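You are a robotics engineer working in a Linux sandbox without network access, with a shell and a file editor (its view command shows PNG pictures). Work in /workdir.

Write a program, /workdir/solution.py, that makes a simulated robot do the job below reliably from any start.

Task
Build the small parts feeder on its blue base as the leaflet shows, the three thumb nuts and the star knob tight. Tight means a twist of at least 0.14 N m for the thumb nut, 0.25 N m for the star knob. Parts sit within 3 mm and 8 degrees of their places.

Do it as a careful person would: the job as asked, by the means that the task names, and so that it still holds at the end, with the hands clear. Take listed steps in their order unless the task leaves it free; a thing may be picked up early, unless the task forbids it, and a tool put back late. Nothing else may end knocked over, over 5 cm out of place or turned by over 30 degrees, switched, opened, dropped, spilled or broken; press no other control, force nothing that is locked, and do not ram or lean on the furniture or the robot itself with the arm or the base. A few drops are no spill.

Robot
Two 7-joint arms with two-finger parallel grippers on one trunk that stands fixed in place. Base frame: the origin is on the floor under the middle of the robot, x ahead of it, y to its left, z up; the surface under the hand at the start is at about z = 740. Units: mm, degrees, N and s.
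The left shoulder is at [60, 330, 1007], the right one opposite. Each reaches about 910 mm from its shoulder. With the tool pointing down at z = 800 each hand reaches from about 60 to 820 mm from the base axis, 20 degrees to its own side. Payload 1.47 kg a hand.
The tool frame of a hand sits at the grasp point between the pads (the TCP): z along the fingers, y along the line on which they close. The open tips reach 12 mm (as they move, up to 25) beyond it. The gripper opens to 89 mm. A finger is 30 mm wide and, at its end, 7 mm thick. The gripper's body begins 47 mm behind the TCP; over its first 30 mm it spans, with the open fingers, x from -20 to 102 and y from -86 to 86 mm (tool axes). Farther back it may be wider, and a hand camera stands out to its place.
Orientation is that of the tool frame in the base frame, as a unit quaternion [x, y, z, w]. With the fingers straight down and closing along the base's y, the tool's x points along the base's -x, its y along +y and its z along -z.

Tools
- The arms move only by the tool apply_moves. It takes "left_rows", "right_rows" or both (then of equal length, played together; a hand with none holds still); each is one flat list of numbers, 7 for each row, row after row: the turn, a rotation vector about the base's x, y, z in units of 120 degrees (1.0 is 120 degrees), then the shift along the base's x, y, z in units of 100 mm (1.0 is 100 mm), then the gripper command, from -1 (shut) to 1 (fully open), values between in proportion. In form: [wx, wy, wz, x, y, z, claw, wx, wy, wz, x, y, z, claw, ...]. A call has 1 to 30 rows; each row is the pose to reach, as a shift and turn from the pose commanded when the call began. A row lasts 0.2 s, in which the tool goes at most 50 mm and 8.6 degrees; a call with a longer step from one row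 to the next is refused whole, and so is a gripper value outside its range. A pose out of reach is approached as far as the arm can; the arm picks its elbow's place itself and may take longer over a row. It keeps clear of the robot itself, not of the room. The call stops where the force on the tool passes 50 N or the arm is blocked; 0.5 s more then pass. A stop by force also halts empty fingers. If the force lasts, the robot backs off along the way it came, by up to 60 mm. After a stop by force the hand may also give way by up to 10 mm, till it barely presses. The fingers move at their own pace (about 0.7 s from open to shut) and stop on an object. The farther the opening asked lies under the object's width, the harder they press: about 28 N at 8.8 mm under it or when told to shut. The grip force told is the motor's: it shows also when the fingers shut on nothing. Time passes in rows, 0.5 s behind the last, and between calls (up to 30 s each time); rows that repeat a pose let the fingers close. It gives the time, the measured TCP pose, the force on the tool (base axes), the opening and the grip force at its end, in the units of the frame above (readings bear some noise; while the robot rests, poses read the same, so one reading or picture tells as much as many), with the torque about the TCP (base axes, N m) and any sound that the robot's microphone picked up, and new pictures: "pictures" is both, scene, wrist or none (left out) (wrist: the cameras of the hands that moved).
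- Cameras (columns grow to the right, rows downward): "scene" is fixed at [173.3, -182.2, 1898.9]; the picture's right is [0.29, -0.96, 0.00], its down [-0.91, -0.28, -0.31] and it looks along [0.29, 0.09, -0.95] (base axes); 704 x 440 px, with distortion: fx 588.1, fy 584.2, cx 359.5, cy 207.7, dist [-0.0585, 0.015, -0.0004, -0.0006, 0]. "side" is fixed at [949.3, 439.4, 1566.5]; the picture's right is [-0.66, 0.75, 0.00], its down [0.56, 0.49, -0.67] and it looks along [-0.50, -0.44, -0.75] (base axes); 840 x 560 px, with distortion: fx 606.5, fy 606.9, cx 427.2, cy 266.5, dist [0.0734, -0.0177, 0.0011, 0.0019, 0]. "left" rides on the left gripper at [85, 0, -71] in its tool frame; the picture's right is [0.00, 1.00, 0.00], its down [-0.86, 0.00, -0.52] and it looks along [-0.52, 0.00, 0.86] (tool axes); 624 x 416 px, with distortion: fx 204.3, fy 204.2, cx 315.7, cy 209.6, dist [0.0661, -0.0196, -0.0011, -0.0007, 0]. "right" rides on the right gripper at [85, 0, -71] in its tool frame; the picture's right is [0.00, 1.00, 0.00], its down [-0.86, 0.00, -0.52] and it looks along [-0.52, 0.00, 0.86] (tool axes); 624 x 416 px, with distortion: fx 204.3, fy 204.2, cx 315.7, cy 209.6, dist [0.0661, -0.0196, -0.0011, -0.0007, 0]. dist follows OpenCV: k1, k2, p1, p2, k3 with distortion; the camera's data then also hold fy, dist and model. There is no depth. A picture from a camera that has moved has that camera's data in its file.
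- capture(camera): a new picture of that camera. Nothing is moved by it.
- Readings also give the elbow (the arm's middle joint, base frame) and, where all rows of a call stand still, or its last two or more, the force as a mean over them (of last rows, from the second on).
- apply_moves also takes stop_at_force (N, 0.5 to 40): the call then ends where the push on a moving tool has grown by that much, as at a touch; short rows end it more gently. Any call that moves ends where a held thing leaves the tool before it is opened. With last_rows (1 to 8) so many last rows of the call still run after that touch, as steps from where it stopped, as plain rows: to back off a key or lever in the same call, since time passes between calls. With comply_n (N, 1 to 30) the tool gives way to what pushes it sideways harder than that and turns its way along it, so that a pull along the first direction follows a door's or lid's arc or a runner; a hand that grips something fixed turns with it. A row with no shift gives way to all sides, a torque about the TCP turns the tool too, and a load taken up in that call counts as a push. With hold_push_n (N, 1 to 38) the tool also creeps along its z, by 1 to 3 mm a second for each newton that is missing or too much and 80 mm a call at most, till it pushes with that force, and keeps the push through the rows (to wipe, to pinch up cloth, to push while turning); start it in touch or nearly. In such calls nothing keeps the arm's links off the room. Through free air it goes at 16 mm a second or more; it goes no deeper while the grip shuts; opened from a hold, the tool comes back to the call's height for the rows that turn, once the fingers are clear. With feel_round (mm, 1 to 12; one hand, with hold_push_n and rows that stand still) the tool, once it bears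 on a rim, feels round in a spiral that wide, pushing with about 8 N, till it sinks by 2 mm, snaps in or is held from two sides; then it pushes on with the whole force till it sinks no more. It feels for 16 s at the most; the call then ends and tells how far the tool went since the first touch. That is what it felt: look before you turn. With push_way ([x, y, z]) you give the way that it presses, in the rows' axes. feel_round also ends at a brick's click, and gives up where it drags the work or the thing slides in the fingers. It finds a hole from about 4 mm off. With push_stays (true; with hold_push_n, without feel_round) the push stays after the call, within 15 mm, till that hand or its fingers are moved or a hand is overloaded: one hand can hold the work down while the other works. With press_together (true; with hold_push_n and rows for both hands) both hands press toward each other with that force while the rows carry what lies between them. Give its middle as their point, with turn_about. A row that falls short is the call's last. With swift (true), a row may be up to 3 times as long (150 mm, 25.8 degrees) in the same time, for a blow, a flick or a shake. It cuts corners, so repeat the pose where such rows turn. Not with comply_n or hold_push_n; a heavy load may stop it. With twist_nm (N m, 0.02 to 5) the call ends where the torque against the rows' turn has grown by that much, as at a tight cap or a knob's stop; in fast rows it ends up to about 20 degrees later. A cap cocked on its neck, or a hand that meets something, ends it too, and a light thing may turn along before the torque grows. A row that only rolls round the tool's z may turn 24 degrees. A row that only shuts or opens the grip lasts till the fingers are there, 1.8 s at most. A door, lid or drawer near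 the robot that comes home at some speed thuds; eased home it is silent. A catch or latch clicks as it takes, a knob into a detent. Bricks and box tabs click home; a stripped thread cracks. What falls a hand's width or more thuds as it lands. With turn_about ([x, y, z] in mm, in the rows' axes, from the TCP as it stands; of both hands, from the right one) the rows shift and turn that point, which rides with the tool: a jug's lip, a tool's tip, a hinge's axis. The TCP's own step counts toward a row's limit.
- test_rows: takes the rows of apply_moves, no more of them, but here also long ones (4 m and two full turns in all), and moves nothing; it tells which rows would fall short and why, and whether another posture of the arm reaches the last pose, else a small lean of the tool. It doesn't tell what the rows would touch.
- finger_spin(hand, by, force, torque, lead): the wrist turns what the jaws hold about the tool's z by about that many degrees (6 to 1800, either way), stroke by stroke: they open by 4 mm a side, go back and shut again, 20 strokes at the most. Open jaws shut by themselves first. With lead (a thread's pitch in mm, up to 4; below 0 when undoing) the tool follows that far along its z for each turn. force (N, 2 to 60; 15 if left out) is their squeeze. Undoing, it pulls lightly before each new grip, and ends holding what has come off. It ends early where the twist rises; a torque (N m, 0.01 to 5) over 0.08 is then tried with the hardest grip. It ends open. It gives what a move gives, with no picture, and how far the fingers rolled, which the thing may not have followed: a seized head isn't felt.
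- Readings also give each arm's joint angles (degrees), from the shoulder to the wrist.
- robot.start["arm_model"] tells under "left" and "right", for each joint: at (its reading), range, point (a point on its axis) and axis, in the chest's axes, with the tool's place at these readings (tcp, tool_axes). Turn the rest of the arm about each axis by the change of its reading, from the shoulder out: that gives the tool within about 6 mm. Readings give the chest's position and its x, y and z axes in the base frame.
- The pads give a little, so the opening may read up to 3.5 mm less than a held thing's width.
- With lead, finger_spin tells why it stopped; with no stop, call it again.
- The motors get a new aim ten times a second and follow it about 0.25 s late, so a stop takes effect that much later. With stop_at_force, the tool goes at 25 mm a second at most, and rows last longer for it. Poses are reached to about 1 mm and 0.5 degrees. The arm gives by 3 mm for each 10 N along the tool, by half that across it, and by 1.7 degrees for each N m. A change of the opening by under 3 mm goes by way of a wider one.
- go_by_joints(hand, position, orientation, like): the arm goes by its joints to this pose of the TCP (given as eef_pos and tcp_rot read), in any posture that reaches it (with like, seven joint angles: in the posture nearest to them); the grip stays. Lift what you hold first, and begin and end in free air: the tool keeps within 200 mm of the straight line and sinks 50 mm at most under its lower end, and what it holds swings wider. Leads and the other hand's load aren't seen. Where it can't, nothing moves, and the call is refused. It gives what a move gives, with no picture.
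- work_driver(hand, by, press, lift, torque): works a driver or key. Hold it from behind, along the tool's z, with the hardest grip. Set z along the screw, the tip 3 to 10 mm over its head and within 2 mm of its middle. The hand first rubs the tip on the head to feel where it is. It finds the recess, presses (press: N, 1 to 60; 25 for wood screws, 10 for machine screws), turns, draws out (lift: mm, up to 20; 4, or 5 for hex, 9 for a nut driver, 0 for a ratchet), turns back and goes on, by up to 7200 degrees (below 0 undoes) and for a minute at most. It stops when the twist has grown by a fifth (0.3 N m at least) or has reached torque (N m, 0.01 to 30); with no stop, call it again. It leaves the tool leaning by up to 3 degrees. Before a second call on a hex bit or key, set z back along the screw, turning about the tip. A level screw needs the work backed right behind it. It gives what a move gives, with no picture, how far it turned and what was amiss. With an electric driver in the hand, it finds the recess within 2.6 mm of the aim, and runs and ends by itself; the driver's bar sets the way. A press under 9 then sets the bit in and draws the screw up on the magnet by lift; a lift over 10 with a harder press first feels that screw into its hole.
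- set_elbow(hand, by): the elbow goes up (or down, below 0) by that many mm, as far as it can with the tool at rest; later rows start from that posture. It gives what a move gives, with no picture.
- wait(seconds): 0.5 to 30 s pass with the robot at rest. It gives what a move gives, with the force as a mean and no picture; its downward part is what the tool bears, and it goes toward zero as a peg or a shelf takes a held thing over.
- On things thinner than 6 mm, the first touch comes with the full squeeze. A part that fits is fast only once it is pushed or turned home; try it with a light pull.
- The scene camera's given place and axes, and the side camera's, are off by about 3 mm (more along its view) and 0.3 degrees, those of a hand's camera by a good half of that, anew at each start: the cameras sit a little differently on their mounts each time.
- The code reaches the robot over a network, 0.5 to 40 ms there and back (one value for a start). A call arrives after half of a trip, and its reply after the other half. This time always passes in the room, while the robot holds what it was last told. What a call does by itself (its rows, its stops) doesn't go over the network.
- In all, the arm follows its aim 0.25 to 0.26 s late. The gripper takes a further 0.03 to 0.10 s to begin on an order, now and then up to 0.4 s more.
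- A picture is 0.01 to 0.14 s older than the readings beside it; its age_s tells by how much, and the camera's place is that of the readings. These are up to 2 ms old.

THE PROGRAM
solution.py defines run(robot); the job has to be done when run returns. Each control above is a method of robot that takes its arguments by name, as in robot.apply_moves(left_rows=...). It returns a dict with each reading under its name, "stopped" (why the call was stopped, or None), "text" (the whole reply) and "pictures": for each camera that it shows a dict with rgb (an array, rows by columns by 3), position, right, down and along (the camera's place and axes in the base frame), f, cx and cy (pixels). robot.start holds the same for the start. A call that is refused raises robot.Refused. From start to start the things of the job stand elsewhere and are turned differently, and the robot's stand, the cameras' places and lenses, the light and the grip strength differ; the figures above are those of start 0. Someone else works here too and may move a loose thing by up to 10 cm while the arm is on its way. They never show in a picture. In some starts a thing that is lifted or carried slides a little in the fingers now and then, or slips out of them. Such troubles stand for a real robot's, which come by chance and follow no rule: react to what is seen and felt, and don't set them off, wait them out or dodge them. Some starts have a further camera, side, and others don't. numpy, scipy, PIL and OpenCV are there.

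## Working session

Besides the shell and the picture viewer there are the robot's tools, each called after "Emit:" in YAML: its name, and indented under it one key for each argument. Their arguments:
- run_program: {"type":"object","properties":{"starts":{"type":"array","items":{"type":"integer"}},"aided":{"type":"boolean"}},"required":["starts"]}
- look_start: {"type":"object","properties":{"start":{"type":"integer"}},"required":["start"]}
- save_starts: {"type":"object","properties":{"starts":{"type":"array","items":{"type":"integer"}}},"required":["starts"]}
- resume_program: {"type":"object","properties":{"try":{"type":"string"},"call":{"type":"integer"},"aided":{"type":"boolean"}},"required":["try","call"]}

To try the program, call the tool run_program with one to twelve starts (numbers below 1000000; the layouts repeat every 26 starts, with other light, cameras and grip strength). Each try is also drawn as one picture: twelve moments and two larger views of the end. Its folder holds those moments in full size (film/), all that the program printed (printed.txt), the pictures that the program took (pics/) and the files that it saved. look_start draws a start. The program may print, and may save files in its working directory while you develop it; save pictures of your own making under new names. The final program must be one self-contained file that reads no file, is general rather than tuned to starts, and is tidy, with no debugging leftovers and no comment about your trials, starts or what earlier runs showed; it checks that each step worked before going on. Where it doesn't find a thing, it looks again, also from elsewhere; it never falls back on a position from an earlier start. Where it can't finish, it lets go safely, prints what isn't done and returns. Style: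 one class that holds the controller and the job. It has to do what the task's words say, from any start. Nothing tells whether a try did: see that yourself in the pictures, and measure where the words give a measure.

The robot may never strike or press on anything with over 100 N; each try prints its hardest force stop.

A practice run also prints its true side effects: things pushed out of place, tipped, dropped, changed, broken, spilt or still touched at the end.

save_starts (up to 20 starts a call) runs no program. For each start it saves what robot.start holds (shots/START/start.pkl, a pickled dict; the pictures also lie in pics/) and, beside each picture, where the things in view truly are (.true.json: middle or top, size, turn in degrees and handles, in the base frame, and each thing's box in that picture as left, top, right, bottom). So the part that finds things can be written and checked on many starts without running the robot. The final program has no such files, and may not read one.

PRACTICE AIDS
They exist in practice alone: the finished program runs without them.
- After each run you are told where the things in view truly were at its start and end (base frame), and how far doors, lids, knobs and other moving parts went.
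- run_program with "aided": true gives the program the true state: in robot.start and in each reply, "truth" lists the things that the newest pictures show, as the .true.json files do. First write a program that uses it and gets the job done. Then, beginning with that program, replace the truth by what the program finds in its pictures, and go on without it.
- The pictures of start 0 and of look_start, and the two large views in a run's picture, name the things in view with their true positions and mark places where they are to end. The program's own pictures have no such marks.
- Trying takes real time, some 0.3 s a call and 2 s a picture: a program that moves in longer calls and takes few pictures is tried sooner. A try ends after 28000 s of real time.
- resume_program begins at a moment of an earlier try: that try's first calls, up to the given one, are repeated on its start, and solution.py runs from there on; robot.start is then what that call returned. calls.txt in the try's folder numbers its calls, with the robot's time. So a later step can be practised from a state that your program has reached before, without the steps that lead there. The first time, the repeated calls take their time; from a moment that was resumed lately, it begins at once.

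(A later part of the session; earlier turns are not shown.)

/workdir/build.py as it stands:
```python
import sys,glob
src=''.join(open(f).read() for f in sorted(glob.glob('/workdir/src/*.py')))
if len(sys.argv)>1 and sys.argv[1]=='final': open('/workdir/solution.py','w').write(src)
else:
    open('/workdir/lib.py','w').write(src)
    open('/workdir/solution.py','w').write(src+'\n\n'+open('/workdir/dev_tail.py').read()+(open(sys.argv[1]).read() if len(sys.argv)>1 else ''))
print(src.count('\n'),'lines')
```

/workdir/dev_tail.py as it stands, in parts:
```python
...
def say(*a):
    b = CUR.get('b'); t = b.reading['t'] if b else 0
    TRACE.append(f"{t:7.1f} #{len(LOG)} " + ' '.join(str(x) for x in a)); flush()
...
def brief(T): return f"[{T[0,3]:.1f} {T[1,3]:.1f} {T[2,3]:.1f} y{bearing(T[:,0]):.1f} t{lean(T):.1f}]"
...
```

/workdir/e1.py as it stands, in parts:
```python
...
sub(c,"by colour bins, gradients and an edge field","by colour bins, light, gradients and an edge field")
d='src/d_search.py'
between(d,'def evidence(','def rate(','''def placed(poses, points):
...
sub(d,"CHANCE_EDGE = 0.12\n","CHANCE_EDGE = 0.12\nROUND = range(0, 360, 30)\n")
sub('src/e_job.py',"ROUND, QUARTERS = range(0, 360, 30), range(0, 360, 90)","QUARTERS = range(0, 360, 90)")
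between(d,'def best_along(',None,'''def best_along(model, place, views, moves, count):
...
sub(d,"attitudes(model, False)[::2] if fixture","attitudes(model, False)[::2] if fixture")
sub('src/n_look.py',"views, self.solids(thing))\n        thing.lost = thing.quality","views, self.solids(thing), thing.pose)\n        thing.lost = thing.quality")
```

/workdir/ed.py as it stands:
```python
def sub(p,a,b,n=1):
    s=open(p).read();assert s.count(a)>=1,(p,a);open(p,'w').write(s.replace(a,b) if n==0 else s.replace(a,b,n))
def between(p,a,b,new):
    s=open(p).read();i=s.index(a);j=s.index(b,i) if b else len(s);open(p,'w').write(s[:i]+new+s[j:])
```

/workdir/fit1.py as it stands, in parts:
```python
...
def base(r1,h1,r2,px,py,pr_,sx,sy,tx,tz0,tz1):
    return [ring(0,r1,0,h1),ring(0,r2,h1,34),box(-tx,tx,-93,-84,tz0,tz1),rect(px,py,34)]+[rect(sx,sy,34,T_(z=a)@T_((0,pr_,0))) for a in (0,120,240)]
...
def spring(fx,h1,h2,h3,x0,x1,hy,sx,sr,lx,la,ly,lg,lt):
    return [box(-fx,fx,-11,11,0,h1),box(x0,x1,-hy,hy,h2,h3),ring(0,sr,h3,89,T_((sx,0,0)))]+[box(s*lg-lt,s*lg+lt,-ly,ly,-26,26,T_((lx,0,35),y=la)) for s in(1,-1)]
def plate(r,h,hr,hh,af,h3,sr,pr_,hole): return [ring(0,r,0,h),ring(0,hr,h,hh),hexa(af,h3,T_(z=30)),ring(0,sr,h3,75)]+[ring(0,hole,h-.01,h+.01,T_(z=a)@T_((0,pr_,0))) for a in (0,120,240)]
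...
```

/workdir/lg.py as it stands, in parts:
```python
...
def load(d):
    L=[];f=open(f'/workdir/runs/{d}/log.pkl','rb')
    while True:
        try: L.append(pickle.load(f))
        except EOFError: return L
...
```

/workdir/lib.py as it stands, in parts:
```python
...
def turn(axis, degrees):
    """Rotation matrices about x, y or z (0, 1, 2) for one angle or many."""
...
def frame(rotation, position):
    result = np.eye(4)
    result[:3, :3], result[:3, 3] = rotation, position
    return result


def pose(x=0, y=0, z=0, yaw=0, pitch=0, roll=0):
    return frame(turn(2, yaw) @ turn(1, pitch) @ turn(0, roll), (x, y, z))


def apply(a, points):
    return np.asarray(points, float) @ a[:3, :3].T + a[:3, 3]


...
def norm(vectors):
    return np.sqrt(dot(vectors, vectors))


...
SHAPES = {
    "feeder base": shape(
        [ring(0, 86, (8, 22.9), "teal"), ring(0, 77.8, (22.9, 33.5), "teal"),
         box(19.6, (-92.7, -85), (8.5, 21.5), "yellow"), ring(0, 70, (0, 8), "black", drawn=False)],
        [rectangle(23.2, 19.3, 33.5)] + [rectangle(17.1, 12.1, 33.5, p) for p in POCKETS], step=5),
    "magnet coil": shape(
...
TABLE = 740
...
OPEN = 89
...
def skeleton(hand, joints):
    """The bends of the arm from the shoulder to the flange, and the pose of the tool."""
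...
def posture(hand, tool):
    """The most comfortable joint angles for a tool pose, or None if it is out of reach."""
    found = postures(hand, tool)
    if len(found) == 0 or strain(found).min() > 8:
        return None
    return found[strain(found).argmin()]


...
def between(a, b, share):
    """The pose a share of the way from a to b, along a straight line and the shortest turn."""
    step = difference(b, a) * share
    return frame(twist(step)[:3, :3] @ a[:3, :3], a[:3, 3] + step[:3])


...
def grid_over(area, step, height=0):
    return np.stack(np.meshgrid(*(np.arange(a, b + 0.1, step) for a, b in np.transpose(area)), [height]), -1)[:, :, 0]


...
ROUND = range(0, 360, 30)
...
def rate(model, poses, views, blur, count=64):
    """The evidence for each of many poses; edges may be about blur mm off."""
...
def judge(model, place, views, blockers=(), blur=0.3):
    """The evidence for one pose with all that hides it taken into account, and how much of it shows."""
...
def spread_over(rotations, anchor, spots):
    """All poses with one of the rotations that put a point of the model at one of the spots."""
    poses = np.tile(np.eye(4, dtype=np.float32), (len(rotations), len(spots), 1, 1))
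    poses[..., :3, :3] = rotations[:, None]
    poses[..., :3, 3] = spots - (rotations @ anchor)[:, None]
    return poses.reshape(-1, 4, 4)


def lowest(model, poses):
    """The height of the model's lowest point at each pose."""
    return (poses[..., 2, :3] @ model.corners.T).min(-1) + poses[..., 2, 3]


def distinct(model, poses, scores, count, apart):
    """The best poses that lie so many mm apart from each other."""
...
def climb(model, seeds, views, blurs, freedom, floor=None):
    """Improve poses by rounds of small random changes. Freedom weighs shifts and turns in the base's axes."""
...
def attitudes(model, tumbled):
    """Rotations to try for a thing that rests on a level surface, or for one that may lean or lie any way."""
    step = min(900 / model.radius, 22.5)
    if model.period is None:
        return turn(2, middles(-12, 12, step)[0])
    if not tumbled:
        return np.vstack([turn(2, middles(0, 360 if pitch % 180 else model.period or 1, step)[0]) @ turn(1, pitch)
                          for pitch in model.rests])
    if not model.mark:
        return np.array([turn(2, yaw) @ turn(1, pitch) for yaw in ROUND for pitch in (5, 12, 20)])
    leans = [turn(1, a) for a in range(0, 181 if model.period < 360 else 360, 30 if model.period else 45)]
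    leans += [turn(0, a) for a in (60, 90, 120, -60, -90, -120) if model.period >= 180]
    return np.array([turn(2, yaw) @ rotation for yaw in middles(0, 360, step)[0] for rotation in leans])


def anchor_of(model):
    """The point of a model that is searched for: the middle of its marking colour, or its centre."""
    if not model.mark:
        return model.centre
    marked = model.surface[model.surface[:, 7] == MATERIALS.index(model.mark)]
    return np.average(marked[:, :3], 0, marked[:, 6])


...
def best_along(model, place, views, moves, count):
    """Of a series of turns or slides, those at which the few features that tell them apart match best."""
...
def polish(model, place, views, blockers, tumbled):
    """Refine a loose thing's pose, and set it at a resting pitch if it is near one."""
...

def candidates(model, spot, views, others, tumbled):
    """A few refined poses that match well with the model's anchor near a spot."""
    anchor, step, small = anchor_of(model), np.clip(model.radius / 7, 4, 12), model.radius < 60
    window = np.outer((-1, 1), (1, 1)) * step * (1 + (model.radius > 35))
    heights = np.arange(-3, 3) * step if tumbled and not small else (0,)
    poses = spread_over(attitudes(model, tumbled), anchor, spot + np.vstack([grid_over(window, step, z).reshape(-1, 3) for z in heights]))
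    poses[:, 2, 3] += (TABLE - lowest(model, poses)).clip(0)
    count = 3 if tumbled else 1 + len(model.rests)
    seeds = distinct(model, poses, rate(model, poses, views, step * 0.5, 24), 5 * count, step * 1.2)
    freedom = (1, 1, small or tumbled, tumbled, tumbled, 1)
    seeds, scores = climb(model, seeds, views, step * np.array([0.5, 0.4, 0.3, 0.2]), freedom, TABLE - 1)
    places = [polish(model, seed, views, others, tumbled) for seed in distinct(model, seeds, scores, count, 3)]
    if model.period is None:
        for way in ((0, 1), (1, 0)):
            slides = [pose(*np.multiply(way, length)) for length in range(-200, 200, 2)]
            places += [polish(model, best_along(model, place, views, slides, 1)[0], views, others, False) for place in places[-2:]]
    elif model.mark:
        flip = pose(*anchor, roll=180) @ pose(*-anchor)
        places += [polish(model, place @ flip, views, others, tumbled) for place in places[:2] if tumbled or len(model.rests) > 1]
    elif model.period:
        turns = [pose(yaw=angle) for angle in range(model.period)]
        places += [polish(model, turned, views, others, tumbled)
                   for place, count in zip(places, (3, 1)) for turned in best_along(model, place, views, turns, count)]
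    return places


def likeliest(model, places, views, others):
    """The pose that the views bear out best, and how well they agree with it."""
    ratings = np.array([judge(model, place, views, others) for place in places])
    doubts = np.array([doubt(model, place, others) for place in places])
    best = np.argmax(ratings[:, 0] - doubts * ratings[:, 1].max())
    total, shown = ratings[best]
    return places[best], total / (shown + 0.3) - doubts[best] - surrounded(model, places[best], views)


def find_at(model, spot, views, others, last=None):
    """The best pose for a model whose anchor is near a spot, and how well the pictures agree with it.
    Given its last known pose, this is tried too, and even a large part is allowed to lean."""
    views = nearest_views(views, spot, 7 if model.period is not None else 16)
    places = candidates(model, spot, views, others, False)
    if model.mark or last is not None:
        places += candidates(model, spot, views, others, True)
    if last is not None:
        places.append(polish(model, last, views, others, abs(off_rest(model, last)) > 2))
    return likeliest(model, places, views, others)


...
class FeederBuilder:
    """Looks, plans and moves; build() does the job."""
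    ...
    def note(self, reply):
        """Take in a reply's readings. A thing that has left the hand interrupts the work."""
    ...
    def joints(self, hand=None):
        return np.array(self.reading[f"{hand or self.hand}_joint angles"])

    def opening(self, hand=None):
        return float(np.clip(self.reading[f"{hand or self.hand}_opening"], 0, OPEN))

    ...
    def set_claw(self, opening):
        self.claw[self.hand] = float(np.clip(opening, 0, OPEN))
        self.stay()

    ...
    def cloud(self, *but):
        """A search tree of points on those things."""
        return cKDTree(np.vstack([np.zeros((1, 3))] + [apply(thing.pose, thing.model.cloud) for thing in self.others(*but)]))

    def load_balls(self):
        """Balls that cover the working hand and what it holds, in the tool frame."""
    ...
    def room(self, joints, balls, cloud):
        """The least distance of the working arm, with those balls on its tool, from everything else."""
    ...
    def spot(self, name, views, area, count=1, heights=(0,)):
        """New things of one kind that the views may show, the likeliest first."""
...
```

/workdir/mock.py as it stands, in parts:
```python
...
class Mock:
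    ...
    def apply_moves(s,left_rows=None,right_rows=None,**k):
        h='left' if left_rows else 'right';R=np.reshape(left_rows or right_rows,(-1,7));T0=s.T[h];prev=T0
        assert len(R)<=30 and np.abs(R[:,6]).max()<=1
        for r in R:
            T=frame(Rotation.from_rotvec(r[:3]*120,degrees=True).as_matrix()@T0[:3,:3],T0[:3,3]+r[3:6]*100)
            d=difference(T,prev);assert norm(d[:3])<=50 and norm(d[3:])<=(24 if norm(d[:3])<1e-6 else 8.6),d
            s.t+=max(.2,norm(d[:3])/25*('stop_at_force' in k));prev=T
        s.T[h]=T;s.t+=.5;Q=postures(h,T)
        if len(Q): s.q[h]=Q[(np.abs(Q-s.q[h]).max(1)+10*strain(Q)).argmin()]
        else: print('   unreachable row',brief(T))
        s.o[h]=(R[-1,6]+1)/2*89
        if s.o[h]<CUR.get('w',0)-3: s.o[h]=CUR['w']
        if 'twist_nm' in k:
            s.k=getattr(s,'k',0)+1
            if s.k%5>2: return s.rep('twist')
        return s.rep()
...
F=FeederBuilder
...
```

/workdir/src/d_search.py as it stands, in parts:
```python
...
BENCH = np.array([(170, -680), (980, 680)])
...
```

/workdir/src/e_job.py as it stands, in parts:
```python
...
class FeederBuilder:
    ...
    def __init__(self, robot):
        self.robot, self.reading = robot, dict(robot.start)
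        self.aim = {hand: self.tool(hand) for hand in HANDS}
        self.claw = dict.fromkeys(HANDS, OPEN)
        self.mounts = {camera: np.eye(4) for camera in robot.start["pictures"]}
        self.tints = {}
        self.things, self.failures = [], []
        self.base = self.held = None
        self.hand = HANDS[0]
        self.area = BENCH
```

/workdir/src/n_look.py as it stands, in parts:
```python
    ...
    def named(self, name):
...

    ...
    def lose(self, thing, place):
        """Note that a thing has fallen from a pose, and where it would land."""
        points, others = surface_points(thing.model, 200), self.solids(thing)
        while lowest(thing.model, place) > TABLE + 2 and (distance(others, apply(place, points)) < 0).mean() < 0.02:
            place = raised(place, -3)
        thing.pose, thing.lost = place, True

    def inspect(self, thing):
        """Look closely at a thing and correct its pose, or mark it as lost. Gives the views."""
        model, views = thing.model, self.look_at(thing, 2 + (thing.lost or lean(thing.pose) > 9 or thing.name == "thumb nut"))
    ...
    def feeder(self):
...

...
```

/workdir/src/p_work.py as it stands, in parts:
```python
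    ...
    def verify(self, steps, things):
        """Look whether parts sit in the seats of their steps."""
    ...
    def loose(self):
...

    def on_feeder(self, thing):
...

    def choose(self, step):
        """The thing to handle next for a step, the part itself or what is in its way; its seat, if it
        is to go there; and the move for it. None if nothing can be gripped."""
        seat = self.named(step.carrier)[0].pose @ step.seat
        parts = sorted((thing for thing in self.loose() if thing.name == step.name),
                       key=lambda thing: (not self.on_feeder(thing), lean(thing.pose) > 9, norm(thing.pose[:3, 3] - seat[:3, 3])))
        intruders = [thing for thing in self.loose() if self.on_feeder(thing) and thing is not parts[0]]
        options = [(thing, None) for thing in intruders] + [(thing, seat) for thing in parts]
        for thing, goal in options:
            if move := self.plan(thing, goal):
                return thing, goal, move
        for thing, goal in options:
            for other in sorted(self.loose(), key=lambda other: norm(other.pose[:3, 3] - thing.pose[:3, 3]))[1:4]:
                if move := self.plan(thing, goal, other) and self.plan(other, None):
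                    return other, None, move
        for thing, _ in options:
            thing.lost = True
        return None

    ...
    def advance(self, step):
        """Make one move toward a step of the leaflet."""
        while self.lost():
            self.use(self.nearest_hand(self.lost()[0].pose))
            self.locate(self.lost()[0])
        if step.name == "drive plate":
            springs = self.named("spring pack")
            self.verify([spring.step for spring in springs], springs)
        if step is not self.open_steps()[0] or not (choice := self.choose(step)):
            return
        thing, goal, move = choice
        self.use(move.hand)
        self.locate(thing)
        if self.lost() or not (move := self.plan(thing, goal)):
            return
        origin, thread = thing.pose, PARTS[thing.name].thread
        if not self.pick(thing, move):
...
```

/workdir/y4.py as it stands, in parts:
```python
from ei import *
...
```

```bash
cd /workdir && export OMP_NUM_THREADS=1 OPENBLAS_NUM_THREADS=1 && python3 - <<'E'
from ed import *
p='src/d_search.py'
sub(p,'''    if not model.mark:
        return np.array([turn(2, yaw) @ turn(1, pitch) for yaw in ROUND for pitch in (5, 12, 20)])
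''','')
between(p,'def candidates(','def likeliest(','''def placings(model, spot, step, tumbled):
    """Poses to try with a model's anchor near a spot."""
    window = np.outer((-1, 1), (1, 1)) * step * (1 + (model.radius > 35))
    return spread_over(attitudes(model, tumbled), anchor_of(model), spot + grid_over(window, step, 0).reshape(-1, 3))


def scattered(model, place, count):
    """Poses in which a part may have come to lean near a pose; a third of them lie farther off."""
    random, wide = np.random.default_rng(0), np.arange(count)[:, None] % 3 == 0
    spins = Rotation.from_rotvec(random.normal(size=(count, 3)) * (13, 13, 12) * (1 + 1.5 * wide), degrees=True)
    poses = spread_over(spins.as_matrix() @ place[:3, :3], model.centre, apply(place, [model.centre]))
    poses[:, :3, 3] += random.uniform(-1, 1, (count, 3)) * (1, 1, 0.65) * (3 + 0.3 * model.radius) * (1 + 0.6 * wide)
    return poses


def candidates(model, spot, views, others, tumbled, last=None):
    """A few refined poses that match well with the model's anchor near a spot, or near its last pose."""
    anchor, step, small = anchor_of(model), np.clip(model.radius / 7, 4, 12), model.radius < 60
    if last is None:
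        poses, count = placings(model, spot, step, tumbled), 3 if tumbled else 1 + len(model.rests)
        rough, samples, blurs = 0.5, 24, (0.5, 0.4, 0.3, 0.2)
    else:
        poses, count = scattered(model, last, int(500 * model.radius)), 3 if small else 12
        rough, samples, blurs = 0.33, 64, (0.42, 0.33, 0.25, 0.17, 0.12)
    poses[:, 2, 3] += (TABLE - lowest(model, poses)).clip(0)
    seeds = distinct(model, poses, rate(model, poses, views, step * rough, samples), 5 * count, step * 1.2)
    seeds, scores = climb(model, seeds, views, step * np.array(blurs), (1, 1, small or tumbled, tumbled, tumbled, 1), TABLE - 1)
    places = [polish(model, seed, views, others, tumbled) for seed in distinct(model, seeds, scores, count, 3)]
    if model.period is None:
        for way in ((0, 1), (1, 0)):
            slides = [pose(*np.multiply(way, length)) for length in range(-200, 200, 2)]
            places += [polish(model, best_along(model, place, views, slides, 1)[0], views, others, False) for place in places[-2:]]
    elif model.mark:
        flip = pose(*anchor, roll=180) @ pose(*-anchor)
        places += [polish(model, place @ flip, views, others, tumbled) for place in places[:2] if tumbled or len(model.rests) > 1]
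    elif model.period:
        turns = [pose(yaw=angle) for angle in range(model.period)]
        places.sort(key=lambda place: -judge(model, place, views, others)[0] if tumbled else 0)
        places += [polish(model, turned, views, others, tumbled)
                   for place, count in zip(places, (3, 1)) for turned in best_along(model, place, views, turns, count)]
    return places


''')
sub(p,'places += candidates(model, spot, views, others, True)','places += candidates(model, spot, views, others, True, None if model.mark else last)')
sub(p,'''def lowest(model, poses):
    """The height of the model's lowest point at each pose."""
    return (poses[..., 2, :3] @ model.corners.T).min(-1) + poses[..., 2, 3]''','''def lowest(model, poses):
    """The height of the model's lowest point at each pose."""
    return (poses[..., 2, :3] @ model.corners.T).min(-1) + poses[..., 2, 3]''')
E
python3 build.py; python3 -c "
from lib import *
for n,m in SHAPES.items(): print(n,len(m.corners),round(m.radius))"
```

```text
2001 lines
feeder base 562 92
magnet coil 72 43
spring pack 102 49
drive plate 320 81
thumb nut 144 12
drive cover 374 93
feeder bowl 1086 113
centre cone 183 29
clamp washer 88 14
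star knob 328 25
track wiper 54 26
air jet 74 26
light gate 54 29
holders 472 273
leaflet 36 264
```

```bash
cd /workdir && export OMP_NUM_THREADS=1 OPENBLAS_NUM_THREADS=1 && python3 - <<'E'
from ed import *
p='src/d_search.py'
sub(p,'''    poses[:, 2, 3] += (TABLE - lowest(model, poses)).clip(0)
    seeds = distinct''','''    seeds = distinct''')
sub(p,'''    return spread_over(attitudes(model, tumbled), anchor_of(model), spot + grid_over(window, step, 0).reshape(-1, 3))
''','''    poses = spread_over(attitudes(model, tumbled), anchor_of(model), spot + grid_over(window, step, 0).reshape(-1, 3))
    poses[:, 2, 3] += (TABLE - lowest(model, poses)).clip(0)
    return poses
''')
p='src/p_work.py'
sub(p,'''        if step.name == "drive plate":
            springs = self.named("spring pack")
            self.verify([spring.step for spring in springs], springs)
''','''        plate, inner = self.named("drive plate")[0], self.feeder()[1:]
        if inner and not self.on_feeder(plate) and (self.shaken or step.name == plate.name):
            self.verify([thing.step for thing in inner], inner)
            self.shaken = False
''')
sub(p,'''        intruders = [thing for thing in self.loose() if self.on_feeder(thing) and thing is not parts[0]]
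''','''        intruders = [thing for thing in self.loose()
                     if self.on_feeder(thing) and (thing is not parts[0] or thing.name == "drive plate")]
''')
sub('src/n_look.py','''        thing.pose, thing.lost = place, True

    def inspect''','''        thing.pose, thing.lost = place, True
        self.shaken |= norm(place[:2, 3] - self.base.pose[:2, 3]) < 130 + thing.model.radius

    def inspect''')
sub('src/e_job.py','''        self.area = BENCH
''','''        self.area, self.shaken = BENCH, False
''')
E
python3 build.py; timeout 500 python3 y4.py 14 15 17 19 22 24;  timeout 300 python3 ei.py plate,cover,washer,bowl
```

```text
2005 lines
14 [506.1 -27.1 864.0 y-88.0 t0.0] found [513.3 -26.8 869.7 y-87.9 t11.0] q1.19 8.1s [4.61 3.23] true [513.2 -26.8 869.7 y-88.0 t10.9] [4.6  3.25] 11
15 [506.1 -27.1 864.0 y-88.0 t0.0] found [513.3 -26.8 869.8 y-88.0 t11.0] q1.24 7.0s [6.44 4.45] true [513.2 -26.8 869.8 y-88.1 t11.0] [6.42 4.46] 11
17 [506.1 -27.1 864.0 y-88.0 t0.0] found [497.4 -27.9 870.0 y-80.6 t12.0] q1.16 4.6s [4.78 3.44] true [497.2 -28.0 870.1 y-80.7 t11.7] [4.86 3.46] 12
19 [506.1 -27.1 864.0 y-88.0 t0.0] found [503.6 -33.0 870.3 y-81.5 t9.8] q1.15 4.2s [4.35 3.15] true [503.4 -32.9 869.8 y-81.5 t9.6] [4.05 3.21] 9
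22 [506.1 -27.1 864.0 y-88.0 t0.0] found [505.3 -27.3 868.0 y-86.1 t0.2] q1.33 4.3s [4.73 3.11] true [505.3 -27.3 868.0 y-86.1 t0.2] [4.73 3.11] 0
24 [506.1 -27.1 864.0 y-88.0 t0.0] found [502.9 -19.9 870.1 y-98.4 t10.7] q1.21 4.4s [4.6  3.18] true [502.9 -19.9 870.2 y-98.4 t10.6] [4.6  3.18] 11
```

```bash
cd /workdir && export OMP_NUM_THREADS=1 OPENBLAS_NUM_THREADS=1 && python3 -c "
import pickle
for n in 'plate cover washer bowl'.split(): print(n,len(pickle.load(open(f'v/close_{n}.pkl','rb'))))"; (timeout 280 python3 -u ei.py plate,cover 0 2 4 6 8 > /tmp/a.txt 2>&1 &) ; timeout 280 python3 -u ei.py washer,bowl 0 2 4 6 8; cat /tmp/a.txt
```

```text
plate 14
cover 9
washer 3
bowl 46
   0 start19 q1.11 [492.0 -254.8 755.8 y2.4 t0.0] [-0.   0.3 -0.7] truth t 0 y -90.0 from 3
   2 start19 q0.68 [491.5 -254.9 755.8 y26.0 t0.0] [-0.5  0.2 -0.7] truth t 0 y -90.0 from 9
   0 start0 q1.17 [429.5 -469.8 740.4 y115.4 t0.1] [ 0.4 -0.2  0.4] truth t 0 y 115.0 from 1
   2 start2 q1.37 [579.9 -468.1 740.0 y-58.7 t0.0] [-0.4 -1.   0.1] truth t 0 y -58.0 from 2
   4 start2 q1.34 [580.7 -469.4 740.2 y-58.3 t0.1] [ 0.3 -0.3  0.3] truth t 0 y -58.0 from 12
   6 start2 q1.32 [580.6 -468.1 740.1 y-58.1 t0.1] [ 0.4 -0.   0.1] truth t 0 y -58.0 from 1
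   8 start2 q1.39 [582.5 -468.2 740.1 y-59.5 t0.1] [ 0.1 -0.1  0.1] truth t 0 y -59.0 from 2
   0 start0 q2.06 [335.8 268.1 740.0 y106.8 t0.1] [-0.3  0.1  0.3] truth t 0 y 107.0 from 1
   2 start2 q2.49 [396.1 237.0 739.7 y114.0 t0.2] [ 0.1  0.2 -0. ] truth t 0 y -6.0 from 1
   4 start4 q2.47 [341.6 201.9 740.0 y169.7 t0.1] [-0.4 -0.1 -0.7] truth t 0 y -71.0 from 1
   6 start7 q2.32 [372.5 323.0 739.7 y105.0 t0.2] [ 0.4  0.  -0.1] truth t 0 y -15.0 from 1
   8 start13 q2.47 [400.4 446.4 740.0 y101.4 t0.2] [ 0.3 -0.5  0.3] truth t 0 y 101.0 from 0
   0 start0 q1.57 [656.7 318.8 740.3 y-1.8 t0.2] [-0.3 -0.1  0.2] truth t 0 y -97.0 from 1
   2 start7 q1.57 [673.4 351.3 740.5 y-21.0 t0.3] [0.2 0.5 0.4] truth t 0 y -112.0 from 1
   4 start7 q1.59 [541.4 309.9 740.3 y3.1 t0.2] [0.4 0.  0.2] truth t 0 y -129.0 from 1
```

```bash
cd /workdir && export OMP_NUM_THREADS=1 OPENBLAS_NUM_THREADS=1 && cat > inject.py <<'E'

# ---- development only: let go of parts at random moments to exercise the recovery
LIMIT = 2500
_pick, _swing = FeederBuilder.pick, FeederBuilder.swing_to
DONE = set()
def pick(b, t, m):
    rnd = CUR.setdefault('rnd', np.random.default_rng(int(abs(sum(b.robot.start['left_eef_pos']) * 1000 + sum(b.robot.start['right_eef_pos']) * 10))))
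    r = _pick(b, t, m); CUR['arm'] = None
    if r and id(t) not in DONE and rnd.random() < (0.6 if t.model.radius > 60 else 0.15 if t.name in ('thumb nut', 'spring pack') else 0.25):
        CUR['arm'] = t; DONE.add(id(t))
    return r
def swing_to(b, goal, joints):
    if b.held and CUR.get('arm') is b.held and norm(goal[:2, 3] - b.aim[b.hand][:2, 3]) > 40:
        CUR['arm'] = None; f = CUR['rnd'].uniform(0.15, 1.2); q0 = b.joints(); span = norm(goal[:3, 3] - b.aim[b.hand][:3, 3])
        say('INJECT', b.held.name, round(f, 2))
        if f >= 1:
            _swing(b, goal, joints); b.set_claw(b.opening() + 14)
        else:
            qa, qb = (q0 + (joints - q0) * np.clip(x, 0.02, 1) for x in (f - 35 / span, f + 25 / span))
            _swing(b, skeleton(b.hand, qa)[1], qa)
            A, B = b.aim[b.hand], skeleton(b.hand, qb)[1]; B = frame(A[:3, :3], A[:3, 3] + (B - A)[:3, 3] * min(1, 70 / norm((B - A)[:3, 3])))
            step = (B - A)[:3, 3] / 200; c0, c1 = 2 * b.claw[b.hand] / OPEN - 1, min(1, 2 * (b.opening() + 14) / OPEN - 1)
            b.claw[b.hand] = b.opening() + 14
            b.note(b.robot.apply_moves(**{b.hand + '_rows': [0, 0, 0, *step, c0, 0, 0, 0, *(2 * step), c1]}))
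            b.set_claw(b.opening() + 14)
        raise KeyError('injection failed')
    return _swing(b, goal, joints)
FeederBuilder.pick, FeederBuilder.swing_to = pick, swing_to
E
sed -i 's/\[0, 0, 0, \*step, c0, 0, 0, 0, \*(2 \* step), c1\]/[float(x) for x in (0, 0, 0, *step, c0, 0, 0, 0, *(2 * step), c1)]/' inject.py
python3 build.py; (timeout 500 python3 mock.py 26 27 43 > /tmp/a.txt 2>&1 &); timeout 500 python3 mock.py 40 45 49; sleep 20; cat /tmp/a.txt
```

```text
2005 lines
40 t 891 calls 655 cpu 171 rests 6 failed 1 open 0
45 t 866 calls 630 cpu 102 rests 4 failed 0 open 0
49 t 947 calls 699 cpu 126 rests 6 failed 1 open 0
26 t 979 calls 706 cpu 147 rests 7 failed 0 open 0
27 t 795 calls 575 cpu 97 rests 2 failed 0 open 0
Stopped: the right hand finds no free way back. Not done: drive cover, feeder bowl, centre cone, clamp washer, star knob, light gate, air jet, track wiper.
43 t 563 calls 389 cpu 87 rests 4 failed 9 open 8
```

```bash
cd /workdir && tail -32 /tmp/mock/43.txt | cut -c1-210; grep -B2 -A2 FAILED /tmp/mock/40.txt /tmp/mock/49.txt | cut -c1-230; cat src/b_arm.py
```

```text
  404.4 #0 sight [ 0.  0.  0.  0. -0. -0.] o19.0  (0.0s)
  406.9 #0 sight [-0. -0. -0.  0.  0.  0.] o19.0  (0.0s)
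  410.2 #0 insert True at[-0.  -0.  -1.5 -0.  -0.   0. ]  (1.6s)
  410.2 #0 free_roll (-90, 30) (0.0s)
  441.4 #0 tighten True (0.1s)
  449.0 #0 seated thumb nut True q1.50 off[ 0.  0.  0. -0.  0. -0.]  ==== (0.0s)
  449.0 #0 plan thumb nut REST right c9.6 w19 take[373.4 -370.1 768.8 y90.0 t180.0] o33 leave[373.4 -403.5 766.3 y90.0 t105.0] o33 goal[373.4 -390.0 741.9 y-90.0 t15.0] (0.6s)
  459.7 #0 inspect thumb nut right 3v q1.50[373.4 -390.1 749.5 y-139.1 t90.0]  (2.7s)
  459.7 #0 plan thumb nut REST right c9.6 w19 take[373.4 -370.1 768.8 y90.0 t180.0] o33 leave[373.4 -403.5 766.3 y90.0 t105.0] o33 goal[373.4 -390.0 741.9 y-90.0 t15.0] (0.6s)
  472.2 #0 pick thumb nut True o19.0 g0 F[0, 0, 0]  (0.2s)
  476.4 #0 sight [-0. -0. -0.  0. -0. -0.] o19.0  (0.0s)
  484.4 #0 set_down True (0.8s)
  484.4 #0 plan thumb nut FIT right c2.8 w19 take[373.4 -390.0 771.3 y-0.0 t180.0] o33 leave[433.7 -133.4 872.2 y87.7 t179.9] o33 goal[433.7 -133.4 840.9 y-2.3 t0.1] (0.3s)
  496.6 #0 inspect thumb nut right 3v q1.50[373.4 -390.0 740.0 y-90.0 t0.0]  (2.6s)
  496.6 #0 plan thumb nut FIT right c2.8 w19 take[373.4 -390.0 771.3 y-0.0 t180.0] o33 leave[433.7 -133.4 872.2 y87.7 t179.9] o33 goal[433.7 -133.4 840.9 y-2.3 t0.1] (0.3s)
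  505.4 #0 pick thumb nut True o19.0 g0 F[0, 0, 0]  (0.2s)
  508.0 #0 sight [-0. -0.  0. -0.  0.  0.] o19.0  (0.0s)
  510.5 #0 sight [-0.  0. -0.  0.  0.  0.] o19.0  (0.0s)
  513.8 #0 insert True at[-0.   0.  -1.5 -0.  -0.   0. ]  (0.2s)
  513.8 #0 free_roll (-20, 100) (0.0s)
  543.2 #0 tighten True (0.1s)
  545.9 #0 travel FAILED [388.7 -174.2 890.9 y27.8 t180.0] (1.0s)
  545.9 #0 travel FAILED [385.2 -158.9 890.9 y27.8 t180.0] (0.8s)
  547.6 #0 travel FAILED [359.6 -142.7 890.9 y27.8 t180.0] (2.4s)
  549.3 #0 travel FAILED [374.6 -147.3 890.9 y27.8 t180.0] (1.8s)
  549.3 #0 travel FAILED [388.7 -174.2 890.9 y27.8 t180.0] (0.8s)
  549.3 #0 travel FAILED [385.2 -158.9 890.9 y27.8 t180.0] (0.8s)
  551.0 #0 travel FAILED [359.6 -142.7 890.9 y27.8 t180.0] (1.9s)
  552.7 #0 travel FAILED [374.6 -147.3 890.9 y27.8 t180.0] (2.7s)
  552.7 #0 seated thumb nut True q1.50 off[ 0.  0.  0. -0.  0. -0.]  ==== (0.0s)
  552.7 #0 plan drive cover FIT left c6.3 w3.5 take[488.6 274.3 837.6 y96.3 t179.5] o18 leave[431.1 -20.2 866.8 y27.7 t179.9] o18 goal[468.6 -91.6 763.9 y-62.3 t0.1] (0.8s)
  556.1 #0 travel FAILED [250.0 -520.0 1050.0 y-45.0 t180.0] (2.5s)
/tmp/mock/40.txt-    9.4 #0 plan spring pack REST right c8.7 w20 take[458.6 -112.1 802.7 y86.5 t173.2] o34 leave[357.1 -441.9 811.6 y-60.0 t120.0] o34 goal[370.4 -450.5 740.5 y-150.0 t0.0] (1.0s)
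/tmp/mock/40.txt-   21.7 #0 pick spring pack True o20.0 g0 F[0, 0, 0]  (0.6s)
/tmp/mock/40.txt:   25.1 #0 travel FAILED [357.1 -441.9 930.7 y-60.0 t120.0] (50.6s)
/tmp/mock/40.txt-   25.1 #0 set_down False (50.7s)
/tmp/mock/40.txt-   27.9 #0 sight [ 0.  0. -0.  0.  0.  0.] o20.0  (0.0s)
--
/tmp/mock/49.txt-  607.2 #0 sight [ 0. -0.  0.  0.  0.  0.] o27.8  (0.0s)
/tmp/mock/49.txt-  610.7 #0 insert True at[-0.  -0.   2.5 -0.   0.   0. ]  (0.2s)
/tmp/mock/49.txt:  615.3 #0 travel FAILED [585.5 26.1 960.3 y-159.2 t140.0] (7.3s)
/tmp/mock/49.txt-  617.9 #0 seated clamp washer True q1.50 off[ 0.  0. -0.  0. -0. -0.]  ==== (0.0s)
/tmp/mock/49.txt-  617.9 #0 plan star knob FIT left c4.1 w37.8 take[341.1 188.5 779.3 y-8.4 t165.6] o52 leave[560.4 20.5 932.3 y30.1 t179.8] o52 goal[560.3 20.4 893.0 y30.1 t0.2] (0.3s)


# ---------------------------------------------------------------- the arms

TABLE = 740
FLOOR = TABLE + 92
HANDS = ("left", "right")
SIDE = {"left": -1, "right": 1}
OTHER = {"left": "right", "right": "left"}
SHOULDER = {hand: np.array([60, -330 * side, 1007]) for hand, side in SIDE.items()}
TRUNK = np.array([(0, y, 1007, 110) for y in (-130, 0, 130)] + [(0, 0, z, 80) for z in range(700, 1400, 70)]
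                 + [(*SHOULDER[hand][:2], z, 60) for hand in HANDS for z in range(760, 1000, 40)])
LIMITS = np.array([(-175, 175), (-116, 118), (-175, 175), (-3, 181), (-175, 175), (-95, 178), (-175, 175)])
UPPER_ARM, FOREARM, WRIST = np.array([(52.5, 0, 293), (-77.5, 0, 342.5), (-76, 0, 246.8)])
HAND_CAMERA = pose(85.1, 0, -70.5, pitch=-31.14) @ pose(yaw=90)
OPEN = 89
PAD = 16
BACK_OFF = 18
PARK = {hand: pose(250, -520 * side, 1050, yaw=180 - 45 * side) @ DOWN for hand, side in SIDE.items()}


def tip_depth(opening):
    """How far the fingertips reach beyond the TCP."""
    return np.sqrt(55 ** 2 - (opening / 2 - 8.7) ** 2) - 29.7


@functools.lru_cache
def gripper(opening):
    """The boxes of the hand in its tool frame: pairs for the fingers, then the body, the wrist and the camera."""
    tip, half = tip_depth(opening), opening / 2
    parts = [(PAD, (half, half + 7), (tip - 42, tip)), (8, (half, half + 12), (tip - 42, tip - 16)),
             (14, (half, half + 33), (tip - 68, tip - 42)), (22, (0, 58 + 0.31 * opening), (-90, -47))]
    return ([box(x, side * np.array(y), z, "black") for x, y, z in parts for side in (-1, 1)]
            + [box(28, 55, (-110, -75), "white"), box(38, 53, (-160, -110), "white"),
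               box(44, 44, (-290, -160), "white"), box((68, 104), 22, (-105, -57), "black"),
               box((30, 88), 15, (-138, -92), "black")])


HAND_CORNERS = np.vstack([line for s in gripper(45)[4:] for line in outline(s)])


def finger_room(opening, points):
    """The least distance of the hand from points in its tool frame, up to 10 mm."""
    x, y, z = np.abs(points[:, 0]), np.abs(points[:, 1]), points[:, 2]
    points = points[(y < opening / 2 + 20) & (x < 26) & (z < 35) | (y < 95) & (x < 114) & (z < -10) & ((x < 32) | (z < -47))]
    centres, halves = (np.array(part)[..., None] for part in zip(*((s.place[:3, 3], s.size) for s in gripper(opening))))
    over = np.abs(points.T - centres) - halves
    return (np.sqrt((np.maximum(over, 0) ** 2).sum(1)) + np.minimum(over.max(1), 0)).min(initial=10)


def lowest_corner(tool):
    """The height of the hand's lowest point behind the fingers."""
    return (HAND_CORNERS @ tool[2, :3]).min() + tool[2, 3]


def lowest_tip(tool, width):
    """The height of the fingers' lowest point as they close on a width."""
    return tool[2, 3] + tool[2, 2] * tip_depth(width) - PAD * abs(tool[2, 0]) - (width / 2 + 12) * abs(tool[2, 1])


def skeleton(hand, joints):
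    """The bends of the arm from the shoulder to the flange, and the pose of the tool."""
    q = np.asarray(joints) * ([SIDE[hand], 1] * 4)[:7]
    upper = turn(2, q[0]) @ turn(1, q[1]) @ turn(2, q[2])
    fore = upper @ turn(1, q[3])
    last = fore @ turn(2, q[4]) @ turn(1, q[5])
    links = [SHOULDER[hand], upper @ UPPER_ARM, fore @ FOREARM, last @ (WRIST * (1, 0, 0)), last @ (0, 0, 97)]
    bends = np.cumsum(links, 0)
    return bends, frame(last @ turn(2, q[6] + 180), bends[2] + last @ WRIST)


def postures(hand, tool):
    """Joint angles that give a tool pose: up to four for each angle of the last joint."""
    def angle(y, x):
        return np.degrees(np.arctan2(y, x))

    side = SIDE[hand]
    roll = np.tile(np.arange(-171.0, 172, 3), 2)
    branch = np.repeat([1, -1], len(roll) // 2)
    last = tool[:3, :3] @ turn(2, -180 - side * roll)
    reach = tool[:3, 3] - last @ WRIST - SHOULDER[hand]
    way, axis = unit(reach), last[:, :, 1]
    along = (axis * way).sum(1)
    across = axis - way * along[:, None]
    upper, fore = norm(UPPER_ARM), norm(FOREARM)
    with np.errstate(invalid="ignore", divide="ignore"):
        bend = 22.91 + np.degrees(np.arccos((norm(reach) ** 2 - upper ** 2 - fore ** 2) / (2 * upper * fore)))
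        span = UPPER_ARM + turn(1, bend) @ FOREARM
        slope = angle(span[:, 0], span[:, 2])
        cosine = -along / norm(across) / np.tan(np.radians(bend - slope))
        plane = unit(across) * cosine[:, None] + np.cross(way, unit(across)) * (branch * np.sqrt(1 - cosine ** 2))[:, None]
    a = np.stack([plane, np.cross(way, plane), way], 2) @ turn(1, -slope)
    b = (a @ turn(1, bend)).transpose(0, 2, 1) @ last
    q = np.c_[side * angle(a[:, 1, 2], a[:, 0, 2]), angle(norm(a[:, :2, 2]), a[:, 2, 2]),
              side * angle(a[:, 2, 1], -a[:, 2, 0]), bend, side * angle(-b[:, 0, 1], b[:, 1, 1]),
              angle(-b[:, 2, 0], b[:, 2, 2]), roll]
    q = np.vstack([q, wrap(q * (1, -1, 1, 1, 1, 1, 1) + (180, 0, 180, 0, 0, 0, 0))])
    return q[((q > LIMITS[:, 0] + 3) & (q < LIMITS[:, 1] - 3)).all(1)]


def strain(joints):
    """How awkward postures are: elbow off the top, joints near their stops, a stretched arm or wrist."""
    q = np.asarray(joints).T
    room = np.minimum(joints - LIMITS[:, 0], LIMITS[:, 1] - joints)
    return ((q[2] / 50) ** 2 + (q[4] / 120) ** 2 + (np.maximum(25 - room, 0) ** 2).sum(-1) / 100
            + (np.maximum(25 - np.abs(q[5]), 0) / 12) ** 2 + (np.maximum(55 - q[3], 0) / 12) ** 2
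            + (np.maximum(np.abs(q[0]) - 80, 0) / 15) ** 2 + (np.maximum(np.abs(q[4]) - 95, 0) / 15) ** 2)


def posture(hand, tool):
    """The most comfortable joint angles for a tool pose, or None if it is out of reach."""
    found = postures(hand, tool)
    if len(found) == 0 or strain(found).min() > 8:
        return None
    return found[strain(found).argmin()]


def arm_balls(bends):
    """Rows of centre and radius that cover the links of an arm."""
    return np.array([(*centre, radius) for a, b, radius in zip(bends, bends[1:], (90, 80, 58, 50))
                     for centre in np.linspace(a, b, int(norm(b - a) / 50) + 2)])


def hand_balls(opening):
    """Rows of centre and radius that cover the hand, in its tool frame."""
    tip, half = tip_depth(opening), opening / 2
    pairs = [(-8, half + 4, tip - 9, 13), (8, half + 4, tip - 9, 13), (0, half + 6, tip - 30, 20),
             (0, half + 17, tip - 55, 25), (0, half / 2 + 35, -70, 32), (0, 22, -80, 38), (0, 18, -130, 48)]
    return np.array([(x, side * y, z, r) for x, y, z, r in pairs for side in (-1, 1)]
                    + [(86, 0, -80, 33), (58, 0, -115, 30)])


def least_gap(balls, others):
    return (norm(balls[:, None, :3] - others[:, :3]) - balls[:, 3:] - others[:, 3]).min()


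def between(a, b, share):
    """The pose a share of the way from a to b, along a straight line and the shortest turn."""
    step = difference(b, a) * share
    return frame(twist(step)[:3, :3] @ a[:3, :3], a[:3, 3] + step[:3])
```

```bash
cd /workdir && export OMP_NUM_THREADS=1 OPENBLAS_NUM_THREADS=1 && cat > /tmp/h.py <<'E'
_tr=F.travel
def travel(b,goal,tries=3):
    q=b.joints();here=b.aim[b.hand];st=copy.copy(b.aim)
    r=_tr(b,goal,tries)
    if not r:
        print('FAIL from',brief(here),q.round(),'canon',None if posture(b.hand,here) is None else posture(b.hand,here).round(),'to',brief(goal),posture(b.hand,goal).round(), 'room',b.room(q,b.load_balls(),b.cloud()).round(1),b.room(posture(b.hand,goal),b.load_balls(),b.cloud()).round(1));raise SystemExit
    return r
F.travel=travel
E
(HOOK=/tmp/h.py timeout 300 python3 mock.py 43 > /tmp/a.txt 2>&1 &); HOOK=/tmp/h.py timeout 300 python3 mock.py 40; sleep 15; cat /tmp/a.txt
```

```text
FAIL from [458.6 -112.1 916.7 y86.5 t173.2] [ -1.  -2.  27. 128.   9.  51. -66.] canon [ -1.  -2.  27. 128.   9.  51. -66.] to [357.1 -441.9 930.7 y-60.0 t120.0] [-33.   2.  64. 163. 100. -63. -18.] room 16.3 20.5
```

```bash
cd /workdir && sleep 45; cat /tmp/a.txt
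```

```text
FAIL from [433.7 -133.4 919.6 y37.7 t180.0] [-70.  29. 104. 130. -32.  62.  15.] canon [ 38.  -6. -10. 131.  -1.  54.  -9.] to [388.7 -174.2 890.9 y27.8 t180.0] [ 23. -14.   2. 145.   1.  49.  -3.] room 28.5 30.2
```

```bash
cd /workdir && sed -i 's/np.abs(Q-s.q\[h\]).max(1)+10/(np.abs(Q-s.q[h])*(1,1,1,1,1,1,.1)).max(1)+10/' mock.py && python3 build.py inject.py; rm -f STOP; pgrep -f mock.py
```

```text
2005 lines
```

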